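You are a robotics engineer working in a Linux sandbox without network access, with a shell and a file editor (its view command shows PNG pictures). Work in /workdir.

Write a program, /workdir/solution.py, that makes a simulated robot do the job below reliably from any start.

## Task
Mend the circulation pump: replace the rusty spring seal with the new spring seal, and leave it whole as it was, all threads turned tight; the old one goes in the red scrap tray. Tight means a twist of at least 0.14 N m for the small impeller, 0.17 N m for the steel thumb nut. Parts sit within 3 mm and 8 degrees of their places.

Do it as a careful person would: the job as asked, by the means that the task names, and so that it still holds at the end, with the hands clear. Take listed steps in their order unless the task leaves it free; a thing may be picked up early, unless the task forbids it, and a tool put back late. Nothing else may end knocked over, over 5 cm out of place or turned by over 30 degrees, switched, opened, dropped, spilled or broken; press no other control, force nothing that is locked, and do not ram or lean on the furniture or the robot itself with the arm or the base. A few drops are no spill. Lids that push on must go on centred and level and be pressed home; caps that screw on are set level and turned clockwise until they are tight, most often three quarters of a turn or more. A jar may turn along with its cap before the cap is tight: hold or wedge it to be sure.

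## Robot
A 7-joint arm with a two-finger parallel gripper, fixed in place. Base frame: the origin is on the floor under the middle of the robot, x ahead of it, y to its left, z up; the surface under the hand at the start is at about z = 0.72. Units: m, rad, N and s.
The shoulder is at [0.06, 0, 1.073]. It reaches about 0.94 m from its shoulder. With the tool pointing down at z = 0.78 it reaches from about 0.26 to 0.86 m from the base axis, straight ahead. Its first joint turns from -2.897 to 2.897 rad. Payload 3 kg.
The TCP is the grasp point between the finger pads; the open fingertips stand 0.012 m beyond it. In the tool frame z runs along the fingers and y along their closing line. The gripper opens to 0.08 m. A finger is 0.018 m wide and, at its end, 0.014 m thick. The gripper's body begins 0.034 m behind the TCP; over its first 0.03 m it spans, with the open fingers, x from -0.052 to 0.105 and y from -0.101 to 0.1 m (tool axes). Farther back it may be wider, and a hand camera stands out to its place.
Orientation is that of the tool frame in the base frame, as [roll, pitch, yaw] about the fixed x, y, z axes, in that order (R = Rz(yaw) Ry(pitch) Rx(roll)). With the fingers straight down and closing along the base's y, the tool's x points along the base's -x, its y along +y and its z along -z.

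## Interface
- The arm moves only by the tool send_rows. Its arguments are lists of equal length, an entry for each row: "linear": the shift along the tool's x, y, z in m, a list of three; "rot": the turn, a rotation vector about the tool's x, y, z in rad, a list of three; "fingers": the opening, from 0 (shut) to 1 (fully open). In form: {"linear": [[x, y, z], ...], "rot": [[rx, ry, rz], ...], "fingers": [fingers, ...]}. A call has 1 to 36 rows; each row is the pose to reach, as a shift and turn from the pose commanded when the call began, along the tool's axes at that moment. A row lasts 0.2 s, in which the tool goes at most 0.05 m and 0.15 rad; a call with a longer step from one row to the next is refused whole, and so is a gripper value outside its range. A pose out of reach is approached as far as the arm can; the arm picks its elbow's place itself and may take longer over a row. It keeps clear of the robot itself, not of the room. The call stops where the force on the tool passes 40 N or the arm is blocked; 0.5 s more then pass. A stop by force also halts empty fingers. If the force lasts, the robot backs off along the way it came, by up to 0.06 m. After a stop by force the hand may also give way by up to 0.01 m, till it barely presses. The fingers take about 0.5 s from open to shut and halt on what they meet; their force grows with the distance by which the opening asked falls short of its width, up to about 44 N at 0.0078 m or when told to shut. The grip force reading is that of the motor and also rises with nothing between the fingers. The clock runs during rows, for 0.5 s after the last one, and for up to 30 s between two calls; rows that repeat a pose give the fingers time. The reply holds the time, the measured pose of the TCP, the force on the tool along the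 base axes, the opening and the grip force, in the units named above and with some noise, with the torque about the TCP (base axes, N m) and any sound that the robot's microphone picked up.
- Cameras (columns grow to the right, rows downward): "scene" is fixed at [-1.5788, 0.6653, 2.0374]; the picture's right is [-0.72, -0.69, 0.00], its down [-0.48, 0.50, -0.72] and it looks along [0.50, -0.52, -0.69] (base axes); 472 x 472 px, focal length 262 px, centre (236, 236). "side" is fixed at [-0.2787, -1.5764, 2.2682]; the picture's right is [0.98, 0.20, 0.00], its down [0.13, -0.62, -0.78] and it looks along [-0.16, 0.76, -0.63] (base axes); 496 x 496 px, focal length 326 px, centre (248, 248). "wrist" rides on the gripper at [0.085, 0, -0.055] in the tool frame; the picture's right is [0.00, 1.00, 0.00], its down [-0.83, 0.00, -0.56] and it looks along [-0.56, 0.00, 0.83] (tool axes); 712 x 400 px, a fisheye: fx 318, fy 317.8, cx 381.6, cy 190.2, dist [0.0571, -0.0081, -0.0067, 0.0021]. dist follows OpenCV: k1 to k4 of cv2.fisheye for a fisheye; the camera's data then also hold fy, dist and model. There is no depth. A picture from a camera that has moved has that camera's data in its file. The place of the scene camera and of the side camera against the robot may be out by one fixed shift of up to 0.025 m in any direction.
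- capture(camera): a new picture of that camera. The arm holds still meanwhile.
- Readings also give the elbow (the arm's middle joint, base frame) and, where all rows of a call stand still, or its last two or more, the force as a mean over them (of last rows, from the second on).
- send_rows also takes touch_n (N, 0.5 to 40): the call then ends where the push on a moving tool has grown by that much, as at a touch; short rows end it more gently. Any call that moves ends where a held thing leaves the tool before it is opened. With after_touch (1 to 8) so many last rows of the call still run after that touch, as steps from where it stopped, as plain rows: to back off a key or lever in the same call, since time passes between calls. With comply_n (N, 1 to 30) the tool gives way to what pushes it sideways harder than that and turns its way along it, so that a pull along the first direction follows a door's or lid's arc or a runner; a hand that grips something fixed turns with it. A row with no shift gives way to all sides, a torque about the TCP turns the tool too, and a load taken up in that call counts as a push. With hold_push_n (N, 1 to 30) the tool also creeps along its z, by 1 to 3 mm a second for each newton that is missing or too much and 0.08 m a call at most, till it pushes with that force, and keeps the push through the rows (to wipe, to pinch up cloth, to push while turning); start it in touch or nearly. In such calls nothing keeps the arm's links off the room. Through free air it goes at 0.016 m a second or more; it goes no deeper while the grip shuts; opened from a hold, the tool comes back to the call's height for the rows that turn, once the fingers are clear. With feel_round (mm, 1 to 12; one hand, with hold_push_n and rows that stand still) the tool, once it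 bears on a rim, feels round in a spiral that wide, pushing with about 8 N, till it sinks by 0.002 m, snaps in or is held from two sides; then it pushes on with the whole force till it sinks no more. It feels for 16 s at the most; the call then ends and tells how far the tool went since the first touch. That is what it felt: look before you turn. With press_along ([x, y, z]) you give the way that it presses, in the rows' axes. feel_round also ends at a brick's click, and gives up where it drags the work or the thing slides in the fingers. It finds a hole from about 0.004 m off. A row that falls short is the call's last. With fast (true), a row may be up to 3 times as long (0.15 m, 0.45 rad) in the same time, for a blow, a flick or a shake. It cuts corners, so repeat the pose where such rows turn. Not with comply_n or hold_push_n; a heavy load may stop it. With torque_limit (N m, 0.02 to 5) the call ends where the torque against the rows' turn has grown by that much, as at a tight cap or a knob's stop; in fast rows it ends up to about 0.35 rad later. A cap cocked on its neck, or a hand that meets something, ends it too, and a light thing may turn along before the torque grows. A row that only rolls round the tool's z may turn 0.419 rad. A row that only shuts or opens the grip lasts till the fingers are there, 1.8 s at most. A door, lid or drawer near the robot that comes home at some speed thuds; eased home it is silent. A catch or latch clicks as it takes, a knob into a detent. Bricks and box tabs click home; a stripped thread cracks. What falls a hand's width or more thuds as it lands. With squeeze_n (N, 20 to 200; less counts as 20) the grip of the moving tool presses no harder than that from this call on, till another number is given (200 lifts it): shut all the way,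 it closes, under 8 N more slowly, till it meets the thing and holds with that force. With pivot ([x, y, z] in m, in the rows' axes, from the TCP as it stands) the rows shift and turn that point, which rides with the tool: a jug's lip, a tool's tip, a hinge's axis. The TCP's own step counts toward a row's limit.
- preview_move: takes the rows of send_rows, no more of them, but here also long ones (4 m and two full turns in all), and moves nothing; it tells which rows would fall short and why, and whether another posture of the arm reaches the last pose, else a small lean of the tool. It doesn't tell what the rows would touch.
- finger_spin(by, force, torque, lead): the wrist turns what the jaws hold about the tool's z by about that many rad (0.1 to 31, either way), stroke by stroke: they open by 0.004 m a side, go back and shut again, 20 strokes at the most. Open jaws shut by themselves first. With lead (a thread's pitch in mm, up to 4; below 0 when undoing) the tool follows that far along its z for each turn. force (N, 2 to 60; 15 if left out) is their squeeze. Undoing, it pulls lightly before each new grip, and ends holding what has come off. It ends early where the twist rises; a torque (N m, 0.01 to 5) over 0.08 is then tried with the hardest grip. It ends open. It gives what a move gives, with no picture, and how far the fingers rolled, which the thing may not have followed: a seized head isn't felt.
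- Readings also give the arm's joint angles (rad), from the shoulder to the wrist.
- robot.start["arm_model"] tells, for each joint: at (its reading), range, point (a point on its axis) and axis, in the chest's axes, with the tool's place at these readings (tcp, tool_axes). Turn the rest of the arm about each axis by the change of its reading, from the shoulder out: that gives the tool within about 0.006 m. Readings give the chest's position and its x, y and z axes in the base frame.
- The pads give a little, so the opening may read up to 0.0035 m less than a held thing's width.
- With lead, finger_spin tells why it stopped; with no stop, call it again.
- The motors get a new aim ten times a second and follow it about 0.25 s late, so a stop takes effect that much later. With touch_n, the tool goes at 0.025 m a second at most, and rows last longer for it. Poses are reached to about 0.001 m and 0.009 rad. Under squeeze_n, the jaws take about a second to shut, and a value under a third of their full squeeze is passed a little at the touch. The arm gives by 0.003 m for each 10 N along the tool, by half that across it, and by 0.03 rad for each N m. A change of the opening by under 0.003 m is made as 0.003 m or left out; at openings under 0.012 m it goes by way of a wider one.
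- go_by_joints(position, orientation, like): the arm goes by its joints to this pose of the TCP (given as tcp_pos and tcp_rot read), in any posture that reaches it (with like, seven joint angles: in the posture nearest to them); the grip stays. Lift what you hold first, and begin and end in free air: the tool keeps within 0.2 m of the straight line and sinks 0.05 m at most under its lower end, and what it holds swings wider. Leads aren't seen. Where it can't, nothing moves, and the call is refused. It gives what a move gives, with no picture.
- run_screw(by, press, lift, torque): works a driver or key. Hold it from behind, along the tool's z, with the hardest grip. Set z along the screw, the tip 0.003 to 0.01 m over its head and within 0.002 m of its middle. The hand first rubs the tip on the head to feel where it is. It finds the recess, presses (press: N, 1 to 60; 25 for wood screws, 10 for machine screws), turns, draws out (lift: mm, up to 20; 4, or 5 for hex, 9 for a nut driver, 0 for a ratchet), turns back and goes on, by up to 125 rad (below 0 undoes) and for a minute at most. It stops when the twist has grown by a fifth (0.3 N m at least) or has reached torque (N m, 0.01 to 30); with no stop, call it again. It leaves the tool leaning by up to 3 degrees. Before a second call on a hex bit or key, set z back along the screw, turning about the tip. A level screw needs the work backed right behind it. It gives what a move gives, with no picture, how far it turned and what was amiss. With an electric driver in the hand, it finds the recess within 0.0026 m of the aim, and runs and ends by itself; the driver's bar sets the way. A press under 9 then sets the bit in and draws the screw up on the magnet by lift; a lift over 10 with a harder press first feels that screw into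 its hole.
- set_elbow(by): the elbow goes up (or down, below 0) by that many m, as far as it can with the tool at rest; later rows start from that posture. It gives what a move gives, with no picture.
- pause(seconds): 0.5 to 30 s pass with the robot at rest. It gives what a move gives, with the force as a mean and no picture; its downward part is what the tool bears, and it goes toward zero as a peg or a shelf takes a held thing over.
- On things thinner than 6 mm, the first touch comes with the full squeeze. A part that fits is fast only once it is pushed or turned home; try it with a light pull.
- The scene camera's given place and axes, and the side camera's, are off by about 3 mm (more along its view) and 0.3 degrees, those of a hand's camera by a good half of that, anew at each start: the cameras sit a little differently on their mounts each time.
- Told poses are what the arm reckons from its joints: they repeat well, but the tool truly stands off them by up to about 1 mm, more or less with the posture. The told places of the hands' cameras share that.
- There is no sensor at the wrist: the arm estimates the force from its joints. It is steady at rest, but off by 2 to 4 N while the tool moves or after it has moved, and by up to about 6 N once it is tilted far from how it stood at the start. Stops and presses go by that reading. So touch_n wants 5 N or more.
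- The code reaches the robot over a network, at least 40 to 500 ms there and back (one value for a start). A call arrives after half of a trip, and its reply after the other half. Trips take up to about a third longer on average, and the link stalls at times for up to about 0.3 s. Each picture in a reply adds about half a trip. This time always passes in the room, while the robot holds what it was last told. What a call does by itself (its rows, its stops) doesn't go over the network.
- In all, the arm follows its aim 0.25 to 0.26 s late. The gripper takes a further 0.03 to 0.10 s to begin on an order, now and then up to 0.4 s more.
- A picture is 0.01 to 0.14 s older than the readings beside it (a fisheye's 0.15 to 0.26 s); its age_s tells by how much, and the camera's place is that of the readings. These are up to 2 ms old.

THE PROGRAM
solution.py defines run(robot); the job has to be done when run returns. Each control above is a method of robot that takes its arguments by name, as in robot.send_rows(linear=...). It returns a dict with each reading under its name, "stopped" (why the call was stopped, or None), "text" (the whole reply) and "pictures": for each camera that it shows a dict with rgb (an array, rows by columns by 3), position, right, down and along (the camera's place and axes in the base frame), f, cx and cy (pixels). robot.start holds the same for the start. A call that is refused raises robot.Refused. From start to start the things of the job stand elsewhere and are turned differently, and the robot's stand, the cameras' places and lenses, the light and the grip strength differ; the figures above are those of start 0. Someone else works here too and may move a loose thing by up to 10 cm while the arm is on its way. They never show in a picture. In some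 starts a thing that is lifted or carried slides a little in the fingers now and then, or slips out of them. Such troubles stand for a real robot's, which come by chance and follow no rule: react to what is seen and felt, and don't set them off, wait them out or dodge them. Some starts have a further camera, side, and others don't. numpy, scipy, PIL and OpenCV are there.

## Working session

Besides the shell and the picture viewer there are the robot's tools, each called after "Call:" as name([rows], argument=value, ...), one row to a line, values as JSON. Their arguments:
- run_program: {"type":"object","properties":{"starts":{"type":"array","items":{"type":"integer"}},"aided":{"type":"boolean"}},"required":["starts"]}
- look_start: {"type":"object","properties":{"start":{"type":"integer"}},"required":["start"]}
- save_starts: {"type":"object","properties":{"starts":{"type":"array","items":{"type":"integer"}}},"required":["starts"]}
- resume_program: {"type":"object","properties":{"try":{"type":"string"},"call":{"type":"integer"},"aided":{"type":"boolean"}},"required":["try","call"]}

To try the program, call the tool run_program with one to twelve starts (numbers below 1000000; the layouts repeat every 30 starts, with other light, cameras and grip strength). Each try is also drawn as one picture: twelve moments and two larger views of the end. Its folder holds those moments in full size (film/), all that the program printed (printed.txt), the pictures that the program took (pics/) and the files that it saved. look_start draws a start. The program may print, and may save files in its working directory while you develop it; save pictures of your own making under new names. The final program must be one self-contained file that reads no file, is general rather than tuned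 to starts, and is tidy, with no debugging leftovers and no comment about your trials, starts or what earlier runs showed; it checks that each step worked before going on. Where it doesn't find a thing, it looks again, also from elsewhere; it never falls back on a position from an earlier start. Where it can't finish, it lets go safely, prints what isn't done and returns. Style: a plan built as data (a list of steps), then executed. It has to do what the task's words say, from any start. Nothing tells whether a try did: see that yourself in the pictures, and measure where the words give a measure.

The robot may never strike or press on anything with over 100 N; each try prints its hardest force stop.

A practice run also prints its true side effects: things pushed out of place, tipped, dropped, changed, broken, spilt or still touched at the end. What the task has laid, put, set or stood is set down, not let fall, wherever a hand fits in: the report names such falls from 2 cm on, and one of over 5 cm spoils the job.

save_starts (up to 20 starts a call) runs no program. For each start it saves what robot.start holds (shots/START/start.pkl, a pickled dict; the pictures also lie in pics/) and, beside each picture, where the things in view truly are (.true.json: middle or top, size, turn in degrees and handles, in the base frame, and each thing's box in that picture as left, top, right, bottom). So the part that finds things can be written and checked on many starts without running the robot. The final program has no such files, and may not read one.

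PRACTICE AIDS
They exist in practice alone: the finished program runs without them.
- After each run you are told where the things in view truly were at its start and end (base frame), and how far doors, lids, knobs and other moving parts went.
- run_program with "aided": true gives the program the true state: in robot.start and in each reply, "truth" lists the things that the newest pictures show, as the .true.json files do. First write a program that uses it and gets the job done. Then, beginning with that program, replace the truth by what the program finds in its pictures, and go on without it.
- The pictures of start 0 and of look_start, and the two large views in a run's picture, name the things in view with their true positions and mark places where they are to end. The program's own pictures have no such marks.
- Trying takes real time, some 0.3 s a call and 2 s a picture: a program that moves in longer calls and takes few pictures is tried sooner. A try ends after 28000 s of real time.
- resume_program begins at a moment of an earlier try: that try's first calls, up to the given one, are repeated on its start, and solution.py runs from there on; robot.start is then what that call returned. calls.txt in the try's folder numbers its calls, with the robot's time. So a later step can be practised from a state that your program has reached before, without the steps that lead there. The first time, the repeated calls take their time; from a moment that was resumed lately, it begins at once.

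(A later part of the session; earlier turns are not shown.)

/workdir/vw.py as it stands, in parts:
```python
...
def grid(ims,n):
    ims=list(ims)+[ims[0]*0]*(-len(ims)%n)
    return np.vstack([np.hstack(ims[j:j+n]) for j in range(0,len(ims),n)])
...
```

Call:
run_program(starts=[220,224,225,226,227,228,229,230,231,232,233,234])

```text
start 220: the program ran to its end; ended at 171 s after 101 calls; force stops 0; side effects: none; picture: runs/066_start220/film.png
truly, at the start (base frame, m): new spring seal middle [0.367, 0.522, 0.728], turned 87.0 degrees; small pump housing middle [0.482, 0.383, 0.828], turned -45.0 degrees; steel thumb nut middle [0.525, 0.426, 0.847], turned -45.0 degrees; steel thumb nut middle [0.427, 0.395, 0.847], turned -45.0 degrees; steel thumb nut middle [0.495, 0.328, 0.847], turned -45.0 degrees; red scrap tray top [0.261, 0.668, 0.724], turned -170.0 degrees
truly, at the end (base frame, m): small pump housing middle [0.482, 0.383, 0.828], turned -45.0 degrees; red scrap tray top [0.261, 0.668, 0.724], turned -170.0 degrees
survey: the pump is not to be seen
survey: the pictures are too bright to tell the table from the floor
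survey: the pictures are too bright to tell the table from the floor
survey: the pictures are too bright to tell the table from the floor
survey: the pictures are too bright to tell the table from the floor
survey: the pump is not to be seen
Not done: survey; take off left nut; park left nut; take off right nut; park right nut; take off rear nut; park rear nut; take off housing; park housing; take off wear ring; park wear ring; take off impeller; park impeller; take off rusty seal; scrap rusty seal; put on new seal; put on impeller; tighten impeller; put on wear ring; put on housing; put on left nut; put on right nut; put on rear nut; tighten left nut; tighten right nut; tighten rear nut; scrap rusty seal; withdraw

start 224: the program ran to its end; ended at 1100 s after 548 calls; force stops 0; side effects: none; picture: runs/066_start224/film.png
truly, at the start (base frame, m): new spring seal middle [0.133, 0.667, 0.728], turned -94.0 degrees; small pump housing middle [0.22, 0.562, 0.828], turned 0.0 degrees; steel thumb nut middle [0.22, 0.623, 0.847], turned 0.0 degrees; steel thumb nut middle [0.172, 0.532, 0.847], turned 0.0 degrees; steel thumb nut middle [0.267, 0.532, 0.847], turned 0.0 degrees; red scrap tray top [0.058, 0.489, 0.724], turned -14.0 degrees; red scrap tray middle [0.058, 0.489, 0.735], turned -14.0 degrees; pump leaflet middle [0.041, 0.832, 0.853], turned -2.0 degrees
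truly, at the end (base frame, m): wear ring middle [0.22, 0.565, 0.832], turned -167.0 degrees; small pump housing middle [0.22, 0.562, 0.828], turned 0.0 degrees; small impeller middle [0.22, 0.565, 0.823], turned -105.0 degrees; steel thumb nut middle [0.22, 0.623, 0.847], turned 77.0 degrees; steel thumb nut middle [0.172, 0.532, 0.847], turned -39.0 degrees; steel thumb nut middle [0.267, 0.532, 0.847], turned 172.0 degrees; rusty spring seal middle [0.058, 0.489, 0.732], turned 15.0 degrees; red scrap tray top [0.058, 0.489, 0.724], turned -14.0 degrees; red scrap tray middle [0.058, 0.489, 0.735], turned -14.0 degrees; pump leaflet middle [0.041, 0.832, 0.853], turned -2.0 degrees
The pump is mended, and the rusty seal is in the scrap tray.

start 225: the program ran to its end; ended at 1112 s after 556 calls; force stops 0; side effects: none; picture: runs/066_start225/film.png
truly, at the start (base frame, m): new spring seal middle [0.444, 0.358, 0.728], turned 125.0 degrees; small pump housing middle [0.553, 0.312, 0.828], turned -45.0 degrees; steel thumb nut middle [0.596, 0.356, 0.847], turned -45.0 degrees; steel thumb nut middle [0.498, 0.325, 0.847], turned -45.0 degrees; steel thumb nut middle [0.565, 0.257, 0.847], turned -45.0 degrees; red scrap tray top [0.419, 0.571, 0.724], turned -162.0 degrees
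truly, at the end (base frame, m): wear ring middle [0.555, 0.315, 0.832], turned 134.0 degrees; small pump housing middle [0.553, 0.312, 0.828], turned -45.0 degrees; small impeller middle [0.555, 0.315, 0.823], turned 2.0 degrees; steel thumb nut middle [0.596, 0.356, 0.847], turned 127.0 degrees; steel thumb nut middle [0.498, 0.325, 0.847], turned -144.0 degrees; steel thumb nut middle [0.565, 0.257, 0.847], turned 178.0 degrees; rusty spring seal middle [0.42, 0.572, 0.732], turned -15.0 degrees; red scrap tray top [0.42, 0.571, 0.724], turned -162.0 degrees; pump leaflet middle [0.6, 0.657, 0.853], turned -45.0 degrees; red scrap tray middle [0.42, 0.571, 0.735], turned -162.0 degrees
The pump is mended, and the rusty seal is in the scrap tray.

start 226: the program ran to its end; ended at 1341 s after 535 calls; force stops 0; side effects: none; picture: runs/066_start226/film.png
truly, at the start (base frame, m): new spring seal middle [0.475, 0.538, 0.728], turned 49.0 degrees; small pump housing middle [0.659, 0.418, 0.828], turned -45.0 degrees; steel thumb nut middle [0.702, 0.462, 0.847], turned -45.0 degrees; steel thumb nut middle [0.604, 0.431, 0.847], turned -45.0 degrees; steel thumb nut middle [0.671, 0.364, 0.847], turned -45.0 degrees; red scrap tray top [0.371, 0.653, 0.724], turned 91.0 degrees
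truly, at the end (base frame, m): wear ring middle [0.661, 0.421, 0.832], turned 137.0 degrees; small pump housing middle [0.659, 0.419, 0.828], turned -45.0 degrees; small impeller middle [0.661, 0.421, 0.823], turned 29.0 degrees; steel thumb nut middle [0.702, 0.462, 0.847], turned -173.0 degrees; steel thumb nut middle [0.604, 0.431, 0.847], turned -49.0 degrees; steel thumb nut middle [0.671, 0.364, 0.847], turned 154.0 degrees; rusty spring seal middle [0.371, 0.653, 0.732], turned -60.0 degrees; red scrap tray top [0.371, 0.654, 0.724], turned 91.0 degrees; pump leaflet middle [0.692, 0.773, 0.853], turned -45.0 degrees; red scrap tray middle [0.371, 0.654, 0.735], turned 91.0 degrees
The pump is mended, and the rusty seal is in the scrap tray.

start 227: the program ran to its end; ended at 1192 s after 532 calls; force stops 0; side effects: none; picture: runs/066_start227/film.png
truly, at the start (base frame, m): new spring seal middle [0.551, 0.473, 0.728], turned 119.0 degrees; small pump housing middle [0.588, 0.277, 0.828], turned -45.0 degrees; steel thumb nut middle [0.632, 0.32, 0.847], turned -45.0 degrees; steel thumb nut middle [0.533, 0.289, 0.847], turned -45.0 degrees; steel thumb nut middle [0.601, 0.222, 0.847], turned -45.0 degrees; red scrap tray top [0.354, 0.539, 0.724], turned -107.0 degrees
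truly, at the end (base frame, m): wear ring middle [0.591, 0.279, 0.832], turned -177.0 degrees; small pump housing middle [0.588, 0.277, 0.828], turned -45.0 degrees; small impeller middle [0.59, 0.279, 0.823], turned -97.0 degrees; steel thumb nut middle [0.632, 0.32, 0.847], turned 124.0 degrees; steel thumb nut middle [0.533, 0.289, 0.847], turned -132.0 degrees; steel thumb nut middle [0.601, 0.222, 0.847], turned 136.0 degrees; rusty spring seal middle [0.354, 0.539, 0.732], turned -75.0 degrees; red scrap tray top [0.354, 0.54, 0.724], turned -107.0 degrees; pump leaflet middle [0.612, 0.637, 0.853], turned -46.0 degrees; red scrap tray middle [0.354, 0.54, 0.735], turned -107.0 degrees
The pump is mended, and the rusty seal is in the scrap tray.

start 228: the program ran to its end; ended at 1348 s after 613 calls; force stops 0; side effects: none; picture: runs/066_start228/film.png
truly, at the start (base frame, m): new spring seal middle [0.36, 0.473, 0.728], turned -115.0 degrees; small pump housing middle [0.553, 0.383, 0.828], turned -45.0 degrees; steel thumb nut middle [0.596, 0.426, 0.847], turned -45.0 degrees; steel thumb nut middle [0.498, 0.395, 0.847], turned -45.0 degrees; steel thumb nut middle [0.565, 0.328, 0.847], turned -45.0 degrees; red scrap tray top [0.387, 0.65, 0.724], turned -49.0 degrees
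truly, at the end (base frame, m): wear ring middle [0.555, 0.386, 0.832], turned 136.0 degrees; small pump housing middle [0.553, 0.384, 0.828], turned -45.0 degrees; small impeller middle [0.555, 0.385, 0.823], turned 0.0 degrees; steel thumb nut middle [0.596, 0.426, 0.847], turned 72.0 degrees; steel thumb nut middle [0.498, 0.395, 0.847], turned 4.0 degrees; steel thumb nut middle [0.565, 0.328, 0.847], turned 138.0 degrees; rusty spring seal middle [0.386, 0.651, 0.732], turned -45.0 degrees; red scrap tray top [0.387, 0.65, 0.724], turned -49.0 degrees; pump leaflet middle [0.605, 0.686, 0.853], turned -49.0 degrees; red scrap tray middle [0.387, 0.65, 0.735], turned -49.0 degrees
put on rear nut: the part has left the fingers
The pump is mended, and the rusty seal is in the scrap tray.

start 229: the program ran to its end; ended at 1292 s after 565 calls; force stops 0; side effects: none; picture: runs/066_start229/film.png
truly, at the start (base frame, m): new spring seal middle [0.386, 0.36, 0.728], turned -136.0 degrees; small pump housing middle [0.588, 0.277, 0.828], turned -45.0 degrees; small impeller middle [0.59, 0.279, 0.823], turned -45.0 degrees; steel thumb nut middle [0.632, 0.32, 0.847], turned -45.0 degrees; steel thumb nut middle [0.533, 0.289, 0.847], turned -45.0 degrees; steel thumb nut middle [0.601, 0.222, 0.847], turned -45.0 degrees; red scrap tray top [0.276, 0.58, 0.724], turned -45.0 degrees
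truly, at the end (base frame, m): wear ring middle [0.59, 0.279, 0.832], turned -162.0 degrees; small pump housing middle [0.588, 0.277, 0.828], turned -45.0 degrees; small impeller middle [0.59, 0.279, 0.823], turned 5.0 degrees; steel thumb nut middle [0.632, 0.32, 0.847], turned 135.0 degrees; steel thumb nut middle [0.533, 0.289, 0.847], turned -112.0 degrees; steel thumb nut middle [0.601, 0.222, 0.847], turned 122.0 degrees; rusty spring seal middle [0.274, 0.58, 0.732], turned 30.0 degrees; red scrap tray top [0.276, 0.58, 0.724], turned -45.0 degrees; pump leaflet middle [0.65, 0.611, 0.853], turned -43.0 degrees
put on left nut: the part has left the fingers
The pump is mended, and the rusty seal is in the scrap tray.

start 230: the program ran to its end; ended at 1196 s after 539 calls; force stops 0; side effects: none; picture: runs/066_start230/film.png
truly, at the start (base frame, m): new spring seal middle [0.366, 0.478, 0.728], turned 20.0 degrees; small pump housing middle [0.623, 0.312, 0.828], turned -45.0 degrees; steel thumb nut middle [0.667, 0.356, 0.847], turned -45.0 degrees; steel thumb nut middle [0.569, 0.325, 0.847], turned -45.0 degrees; steel thumb nut middle [0.636, 0.258, 0.847], turned -45.0 degrees; red scrap tray top [0.544, 0.458, 0.724], turned 63.0 degrees
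truly, at the end (base frame, m): wear ring middle [0.625, 0.314, 0.832], turned 140.0 degrees; small pump housing middle [0.623, 0.312, 0.828], turned -46.0 degrees; small impeller middle [0.626, 0.315, 0.823], turned -88.0 degrees; steel thumb nut middle [0.667, 0.356, 0.847], turned 123.0 degrees; steel thumb nut middle [0.569, 0.325, 0.847], turned -73.0 degrees; steel thumb nut middle [0.636, 0.258, 0.847], turned 84.0 degrees; rusty spring seal middle [0.545, 0.457, 0.732], turned -91.0 degrees; red scrap tray top [0.544, 0.458, 0.724], turned 63.0 degrees; red scrap tray middle [0.544, 0.458, 0.735], turned 63.0 degrees; pump leaflet middle [0.63, 0.674, 0.853], turned -44.0 degrees
The pump is mended, and the rusty seal is in the scrap tray.

start 231: the program ran to its end; ended at 1096 s after 536 calls; force stops 0; side effects: none; picture: runs/066_start231/film.png
truly, at the start (base frame, m): new spring seal middle [0.517, 0.46, 0.728], turned 151.0 degrees; small pump housing middle [0.588, 0.277, 0.828], turned -45.0 degrees; steel thumb nut middle [0.631, 0.32, 0.847], turned -45.0 degrees; steel thumb nut middle [0.533, 0.289, 0.847], turned -45.0 degrees; steel thumb nut middle [0.601, 0.222, 0.847], turned -45.0 degrees; red scrap tray top [0.268, 0.51, 0.724], turned 105.0 degrees; red scrap tray middle [0.268, 0.51, 0.735], turned 105.0 degrees
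truly, at the end (base frame, m): wear ring middle [0.591, 0.28, 0.832], turned 139.0 degrees; small pump housing middle [0.588, 0.277, 0.828], turned -45.0 degrees; small impeller middle [0.59, 0.279, 0.823], turned -3.0 degrees; steel thumb nut middle [0.631, 0.32, 0.847], turned 115.0 degrees; steel thumb nut middle [0.533, 0.289, 0.847], turned 65.0 degrees; steel thumb nut middle [0.601, 0.222, 0.847], turned 113.0 degrees; rusty spring seal middle [0.268, 0.51, 0.732], turned -45.0 degrees; red scrap tray top [0.268, 0.51, 0.724], turned 105.0 degrees; pump leaflet middle [0.665, 0.602, 0.853], turned -45.0 degrees
The pump is mended, and the rusty seal is in the scrap tray.

start 232: the program ran to its end; ended at 1152 s after 566 calls; force stops 0; side effects: none; picture: runs/066_start232/film.png
truly, at the start (base frame, m): new spring seal middle [0.43, 0.404, 0.728], turned 98.0 degrees; small pump housing middle [0.588, 0.277, 0.828], turned -45.0 degrees; steel thumb nut middle [0.632, 0.32, 0.847], turned -45.0 degrees; steel thumb nut middle [0.533, 0.289, 0.847], turned -45.0 degrees; steel thumb nut middle [0.601, 0.222, 0.847], turned -45.0 degrees; red scrap tray top [0.384, 0.566, 0.724], turned -51.0 degrees
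truly, at the end (base frame, m): wear ring middle [0.591, 0.279, 0.832], turned -45.0 degrees; small pump housing middle [0.589, 0.277, 0.828], turned -45.0 degrees; small impeller middle [0.59, 0.279, 0.823], turned -3.0 degrees; steel thumb nut middle [0.632, 0.32, 0.847], turned -163.0 degrees; steel thumb nut middle [0.533, 0.289, 0.847], turned 176.0 degrees; steel thumb nut middle [0.601, 0.222, 0.847], turned 122.0 degrees; rusty spring seal middle [0.386, 0.567, 0.732], turned -45.0 degrees; red scrap tray top [0.384, 0.567, 0.724], turned -51.0 degrees; pump leaflet middle [0.683, 0.524, 0.853], turned -42.0 degrees; red scrap tray middle [0.384, 0.567, 0.735], turned -51.0 degrees
The pump is mended, and the rusty seal is in the scrap tray.

start 233: the program ran to its end; ended at 1260 s after 534 calls; force stops 0; side effects: none; picture: runs/066_start233/film.png
truly, at the start (base frame, m): new spring seal middle [0.193, 0.602, 0.728], turned -154.0 degrees; small pump housing middle [0.517, 0.418, 0.828], turned -45.0 degrees; steel thumb nut middle [0.561, 0.462, 0.847], turned -45.0 degrees; steel thumb nut middle [0.463, 0.431, 0.847], turned -45.0 degrees; steel thumb nut middle [0.53, 0.363, 0.847], turned -45.0 degrees; red scrap tray top [0.329, 0.636, 0.724], turned -105.0 degrees
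truly, at the end (base frame, m): wear ring middle [0.52, 0.421, 0.832], turned -120.0 degrees; small pump housing middle [0.518, 0.418, 0.828], turned -45.0 degrees; small impeller middle [0.52, 0.421, 0.823], turned 73.0 degrees; steel thumb nut middle [0.561, 0.462, 0.847], turned 136.0 degrees; steel thumb nut middle [0.463, 0.431, 0.847], turned -85.0 degrees; steel thumb nut middle [0.53, 0.363, 0.847], turned 148.0 degrees; rusty spring seal middle [0.33, 0.636, 0.732], turned -106.0 degrees; red scrap tray top [0.329, 0.637, 0.724], turned -105.0 degrees; red scrap tray middle [0.329, 0.637, 0.735], turned -105.0 degrees; pump leaflet middle [0.499, 0.818, 0.853], turned -43.0 degrees
The pump is mended, and the rusty seal is in the scrap tray.

start 234: the program ran to its end; ended at 1221 s after 542 calls; force stops 0; side effects: none; picture: runs/066_start234/film.png
truly, at the start (base frame, m): new spring seal middle [0.408, 0.409, 0.728], turned 59.0 degrees; small pump housing middle [0.588, 0.277, 0.828], turned -45.0 degrees; steel thumb nut middle [0.632, 0.32, 0.847], turned -45.0 degrees; steel thumb nut middle [0.533, 0.289, 0.847], turned -45.0 degrees; steel thumb nut middle [0.601, 0.222, 0.847], turned -45.0 degrees; red scrap tray top [0.477, 0.481, 0.724], turned -44.0 degrees; red scrap tray middle [0.477, 0.481, 0.735], turned -44.0 degrees
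truly, at the end (base frame, m): wear ring middle [0.591, 0.28, 0.832], turned -38.0 degrees; small pump housing middle [0.588, 0.277, 0.828], turned -46.0 degrees; small impeller middle [0.59, 0.279, 0.823], turned 1.0 degrees; steel thumb nut middle [0.632, 0.32, 0.847], turned 128.0 degrees; steel thumb nut middle [0.533, 0.289, 0.847], turned -43.0 degrees; steel thumb nut middle [0.601, 0.222, 0.847], turned 115.0 degrees; rusty spring seal middle [0.48, 0.482, 0.732], turned -45.0 degrees; red scrap tray top [0.477, 0.482, 0.724], turned -44.0 degrees; red scrap tray middle [0.477, 0.482, 0.735], turned -44.0 degrees; pump leaflet middle [0.629, 0.597, 0.853], turned -47.0 degrees
The pump is mended, and the rusty seal is in the scrap tray.
```

```bash
cd /workdir && cmp solution.py final_066.py && cmp solution.py runs/066_start234/solution.py && echo "delivered file = tested file" && python3 - <<'EOF'
import glob,cv2,numpy as np,vw
ims=[]
for d in sorted(glob.glob('runs/066_start*'))[1:]:
    f=sorted(glob.glob(d+'/pics/*_wrist.png'))
    a,b=(cv2.resize(cv2.imread(x)[::-1,::-1][40:330,150:520],None,fx=.62,fy=.62,interpolation=cv2.INTER_AREA) for x in (f[-1],f[-2]))
    im=np.hstack([a,b]).copy(); cv2.putText(im,d[-3:],(4,14),0,.5,(255,0,255),2); ims.append(im)
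cv2.imwrite('v/ends.png',vw.grid(ims,3))
EOF
```

```text
delivered file = tested file
```

View /workdir/v/ends.png

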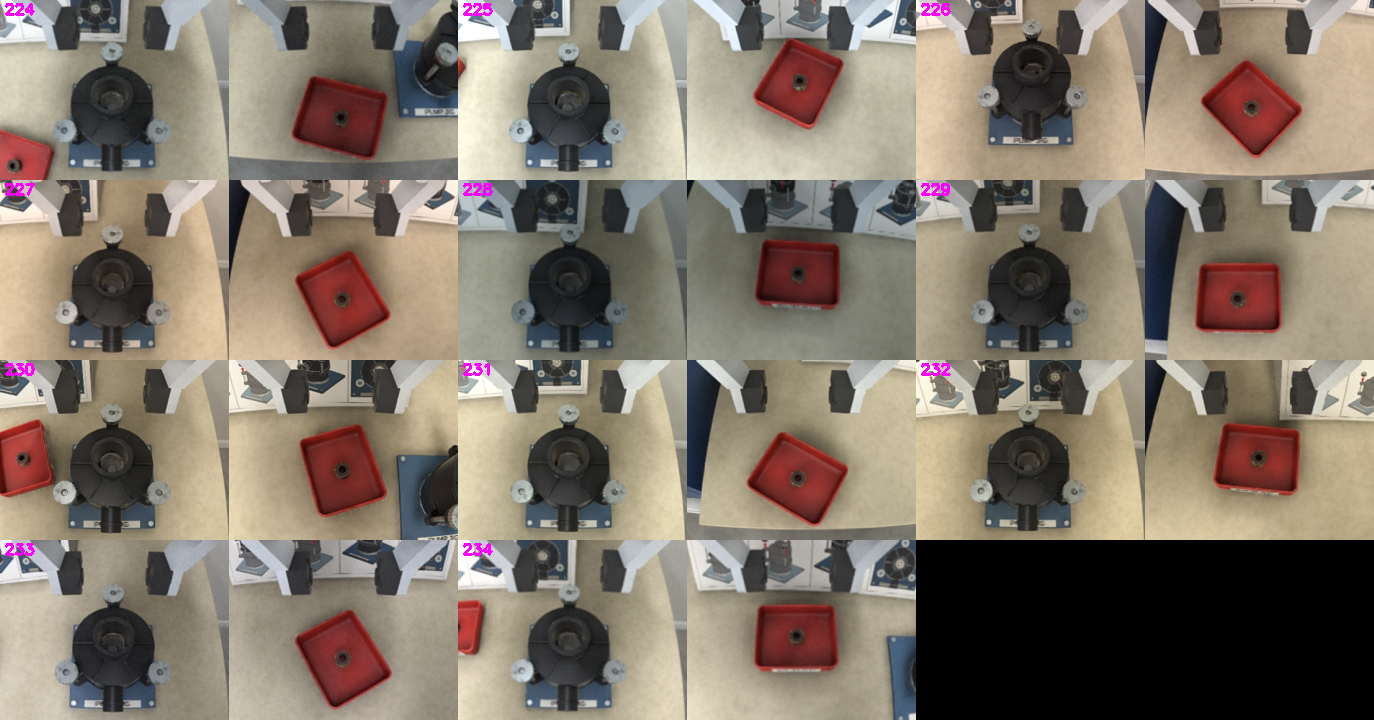

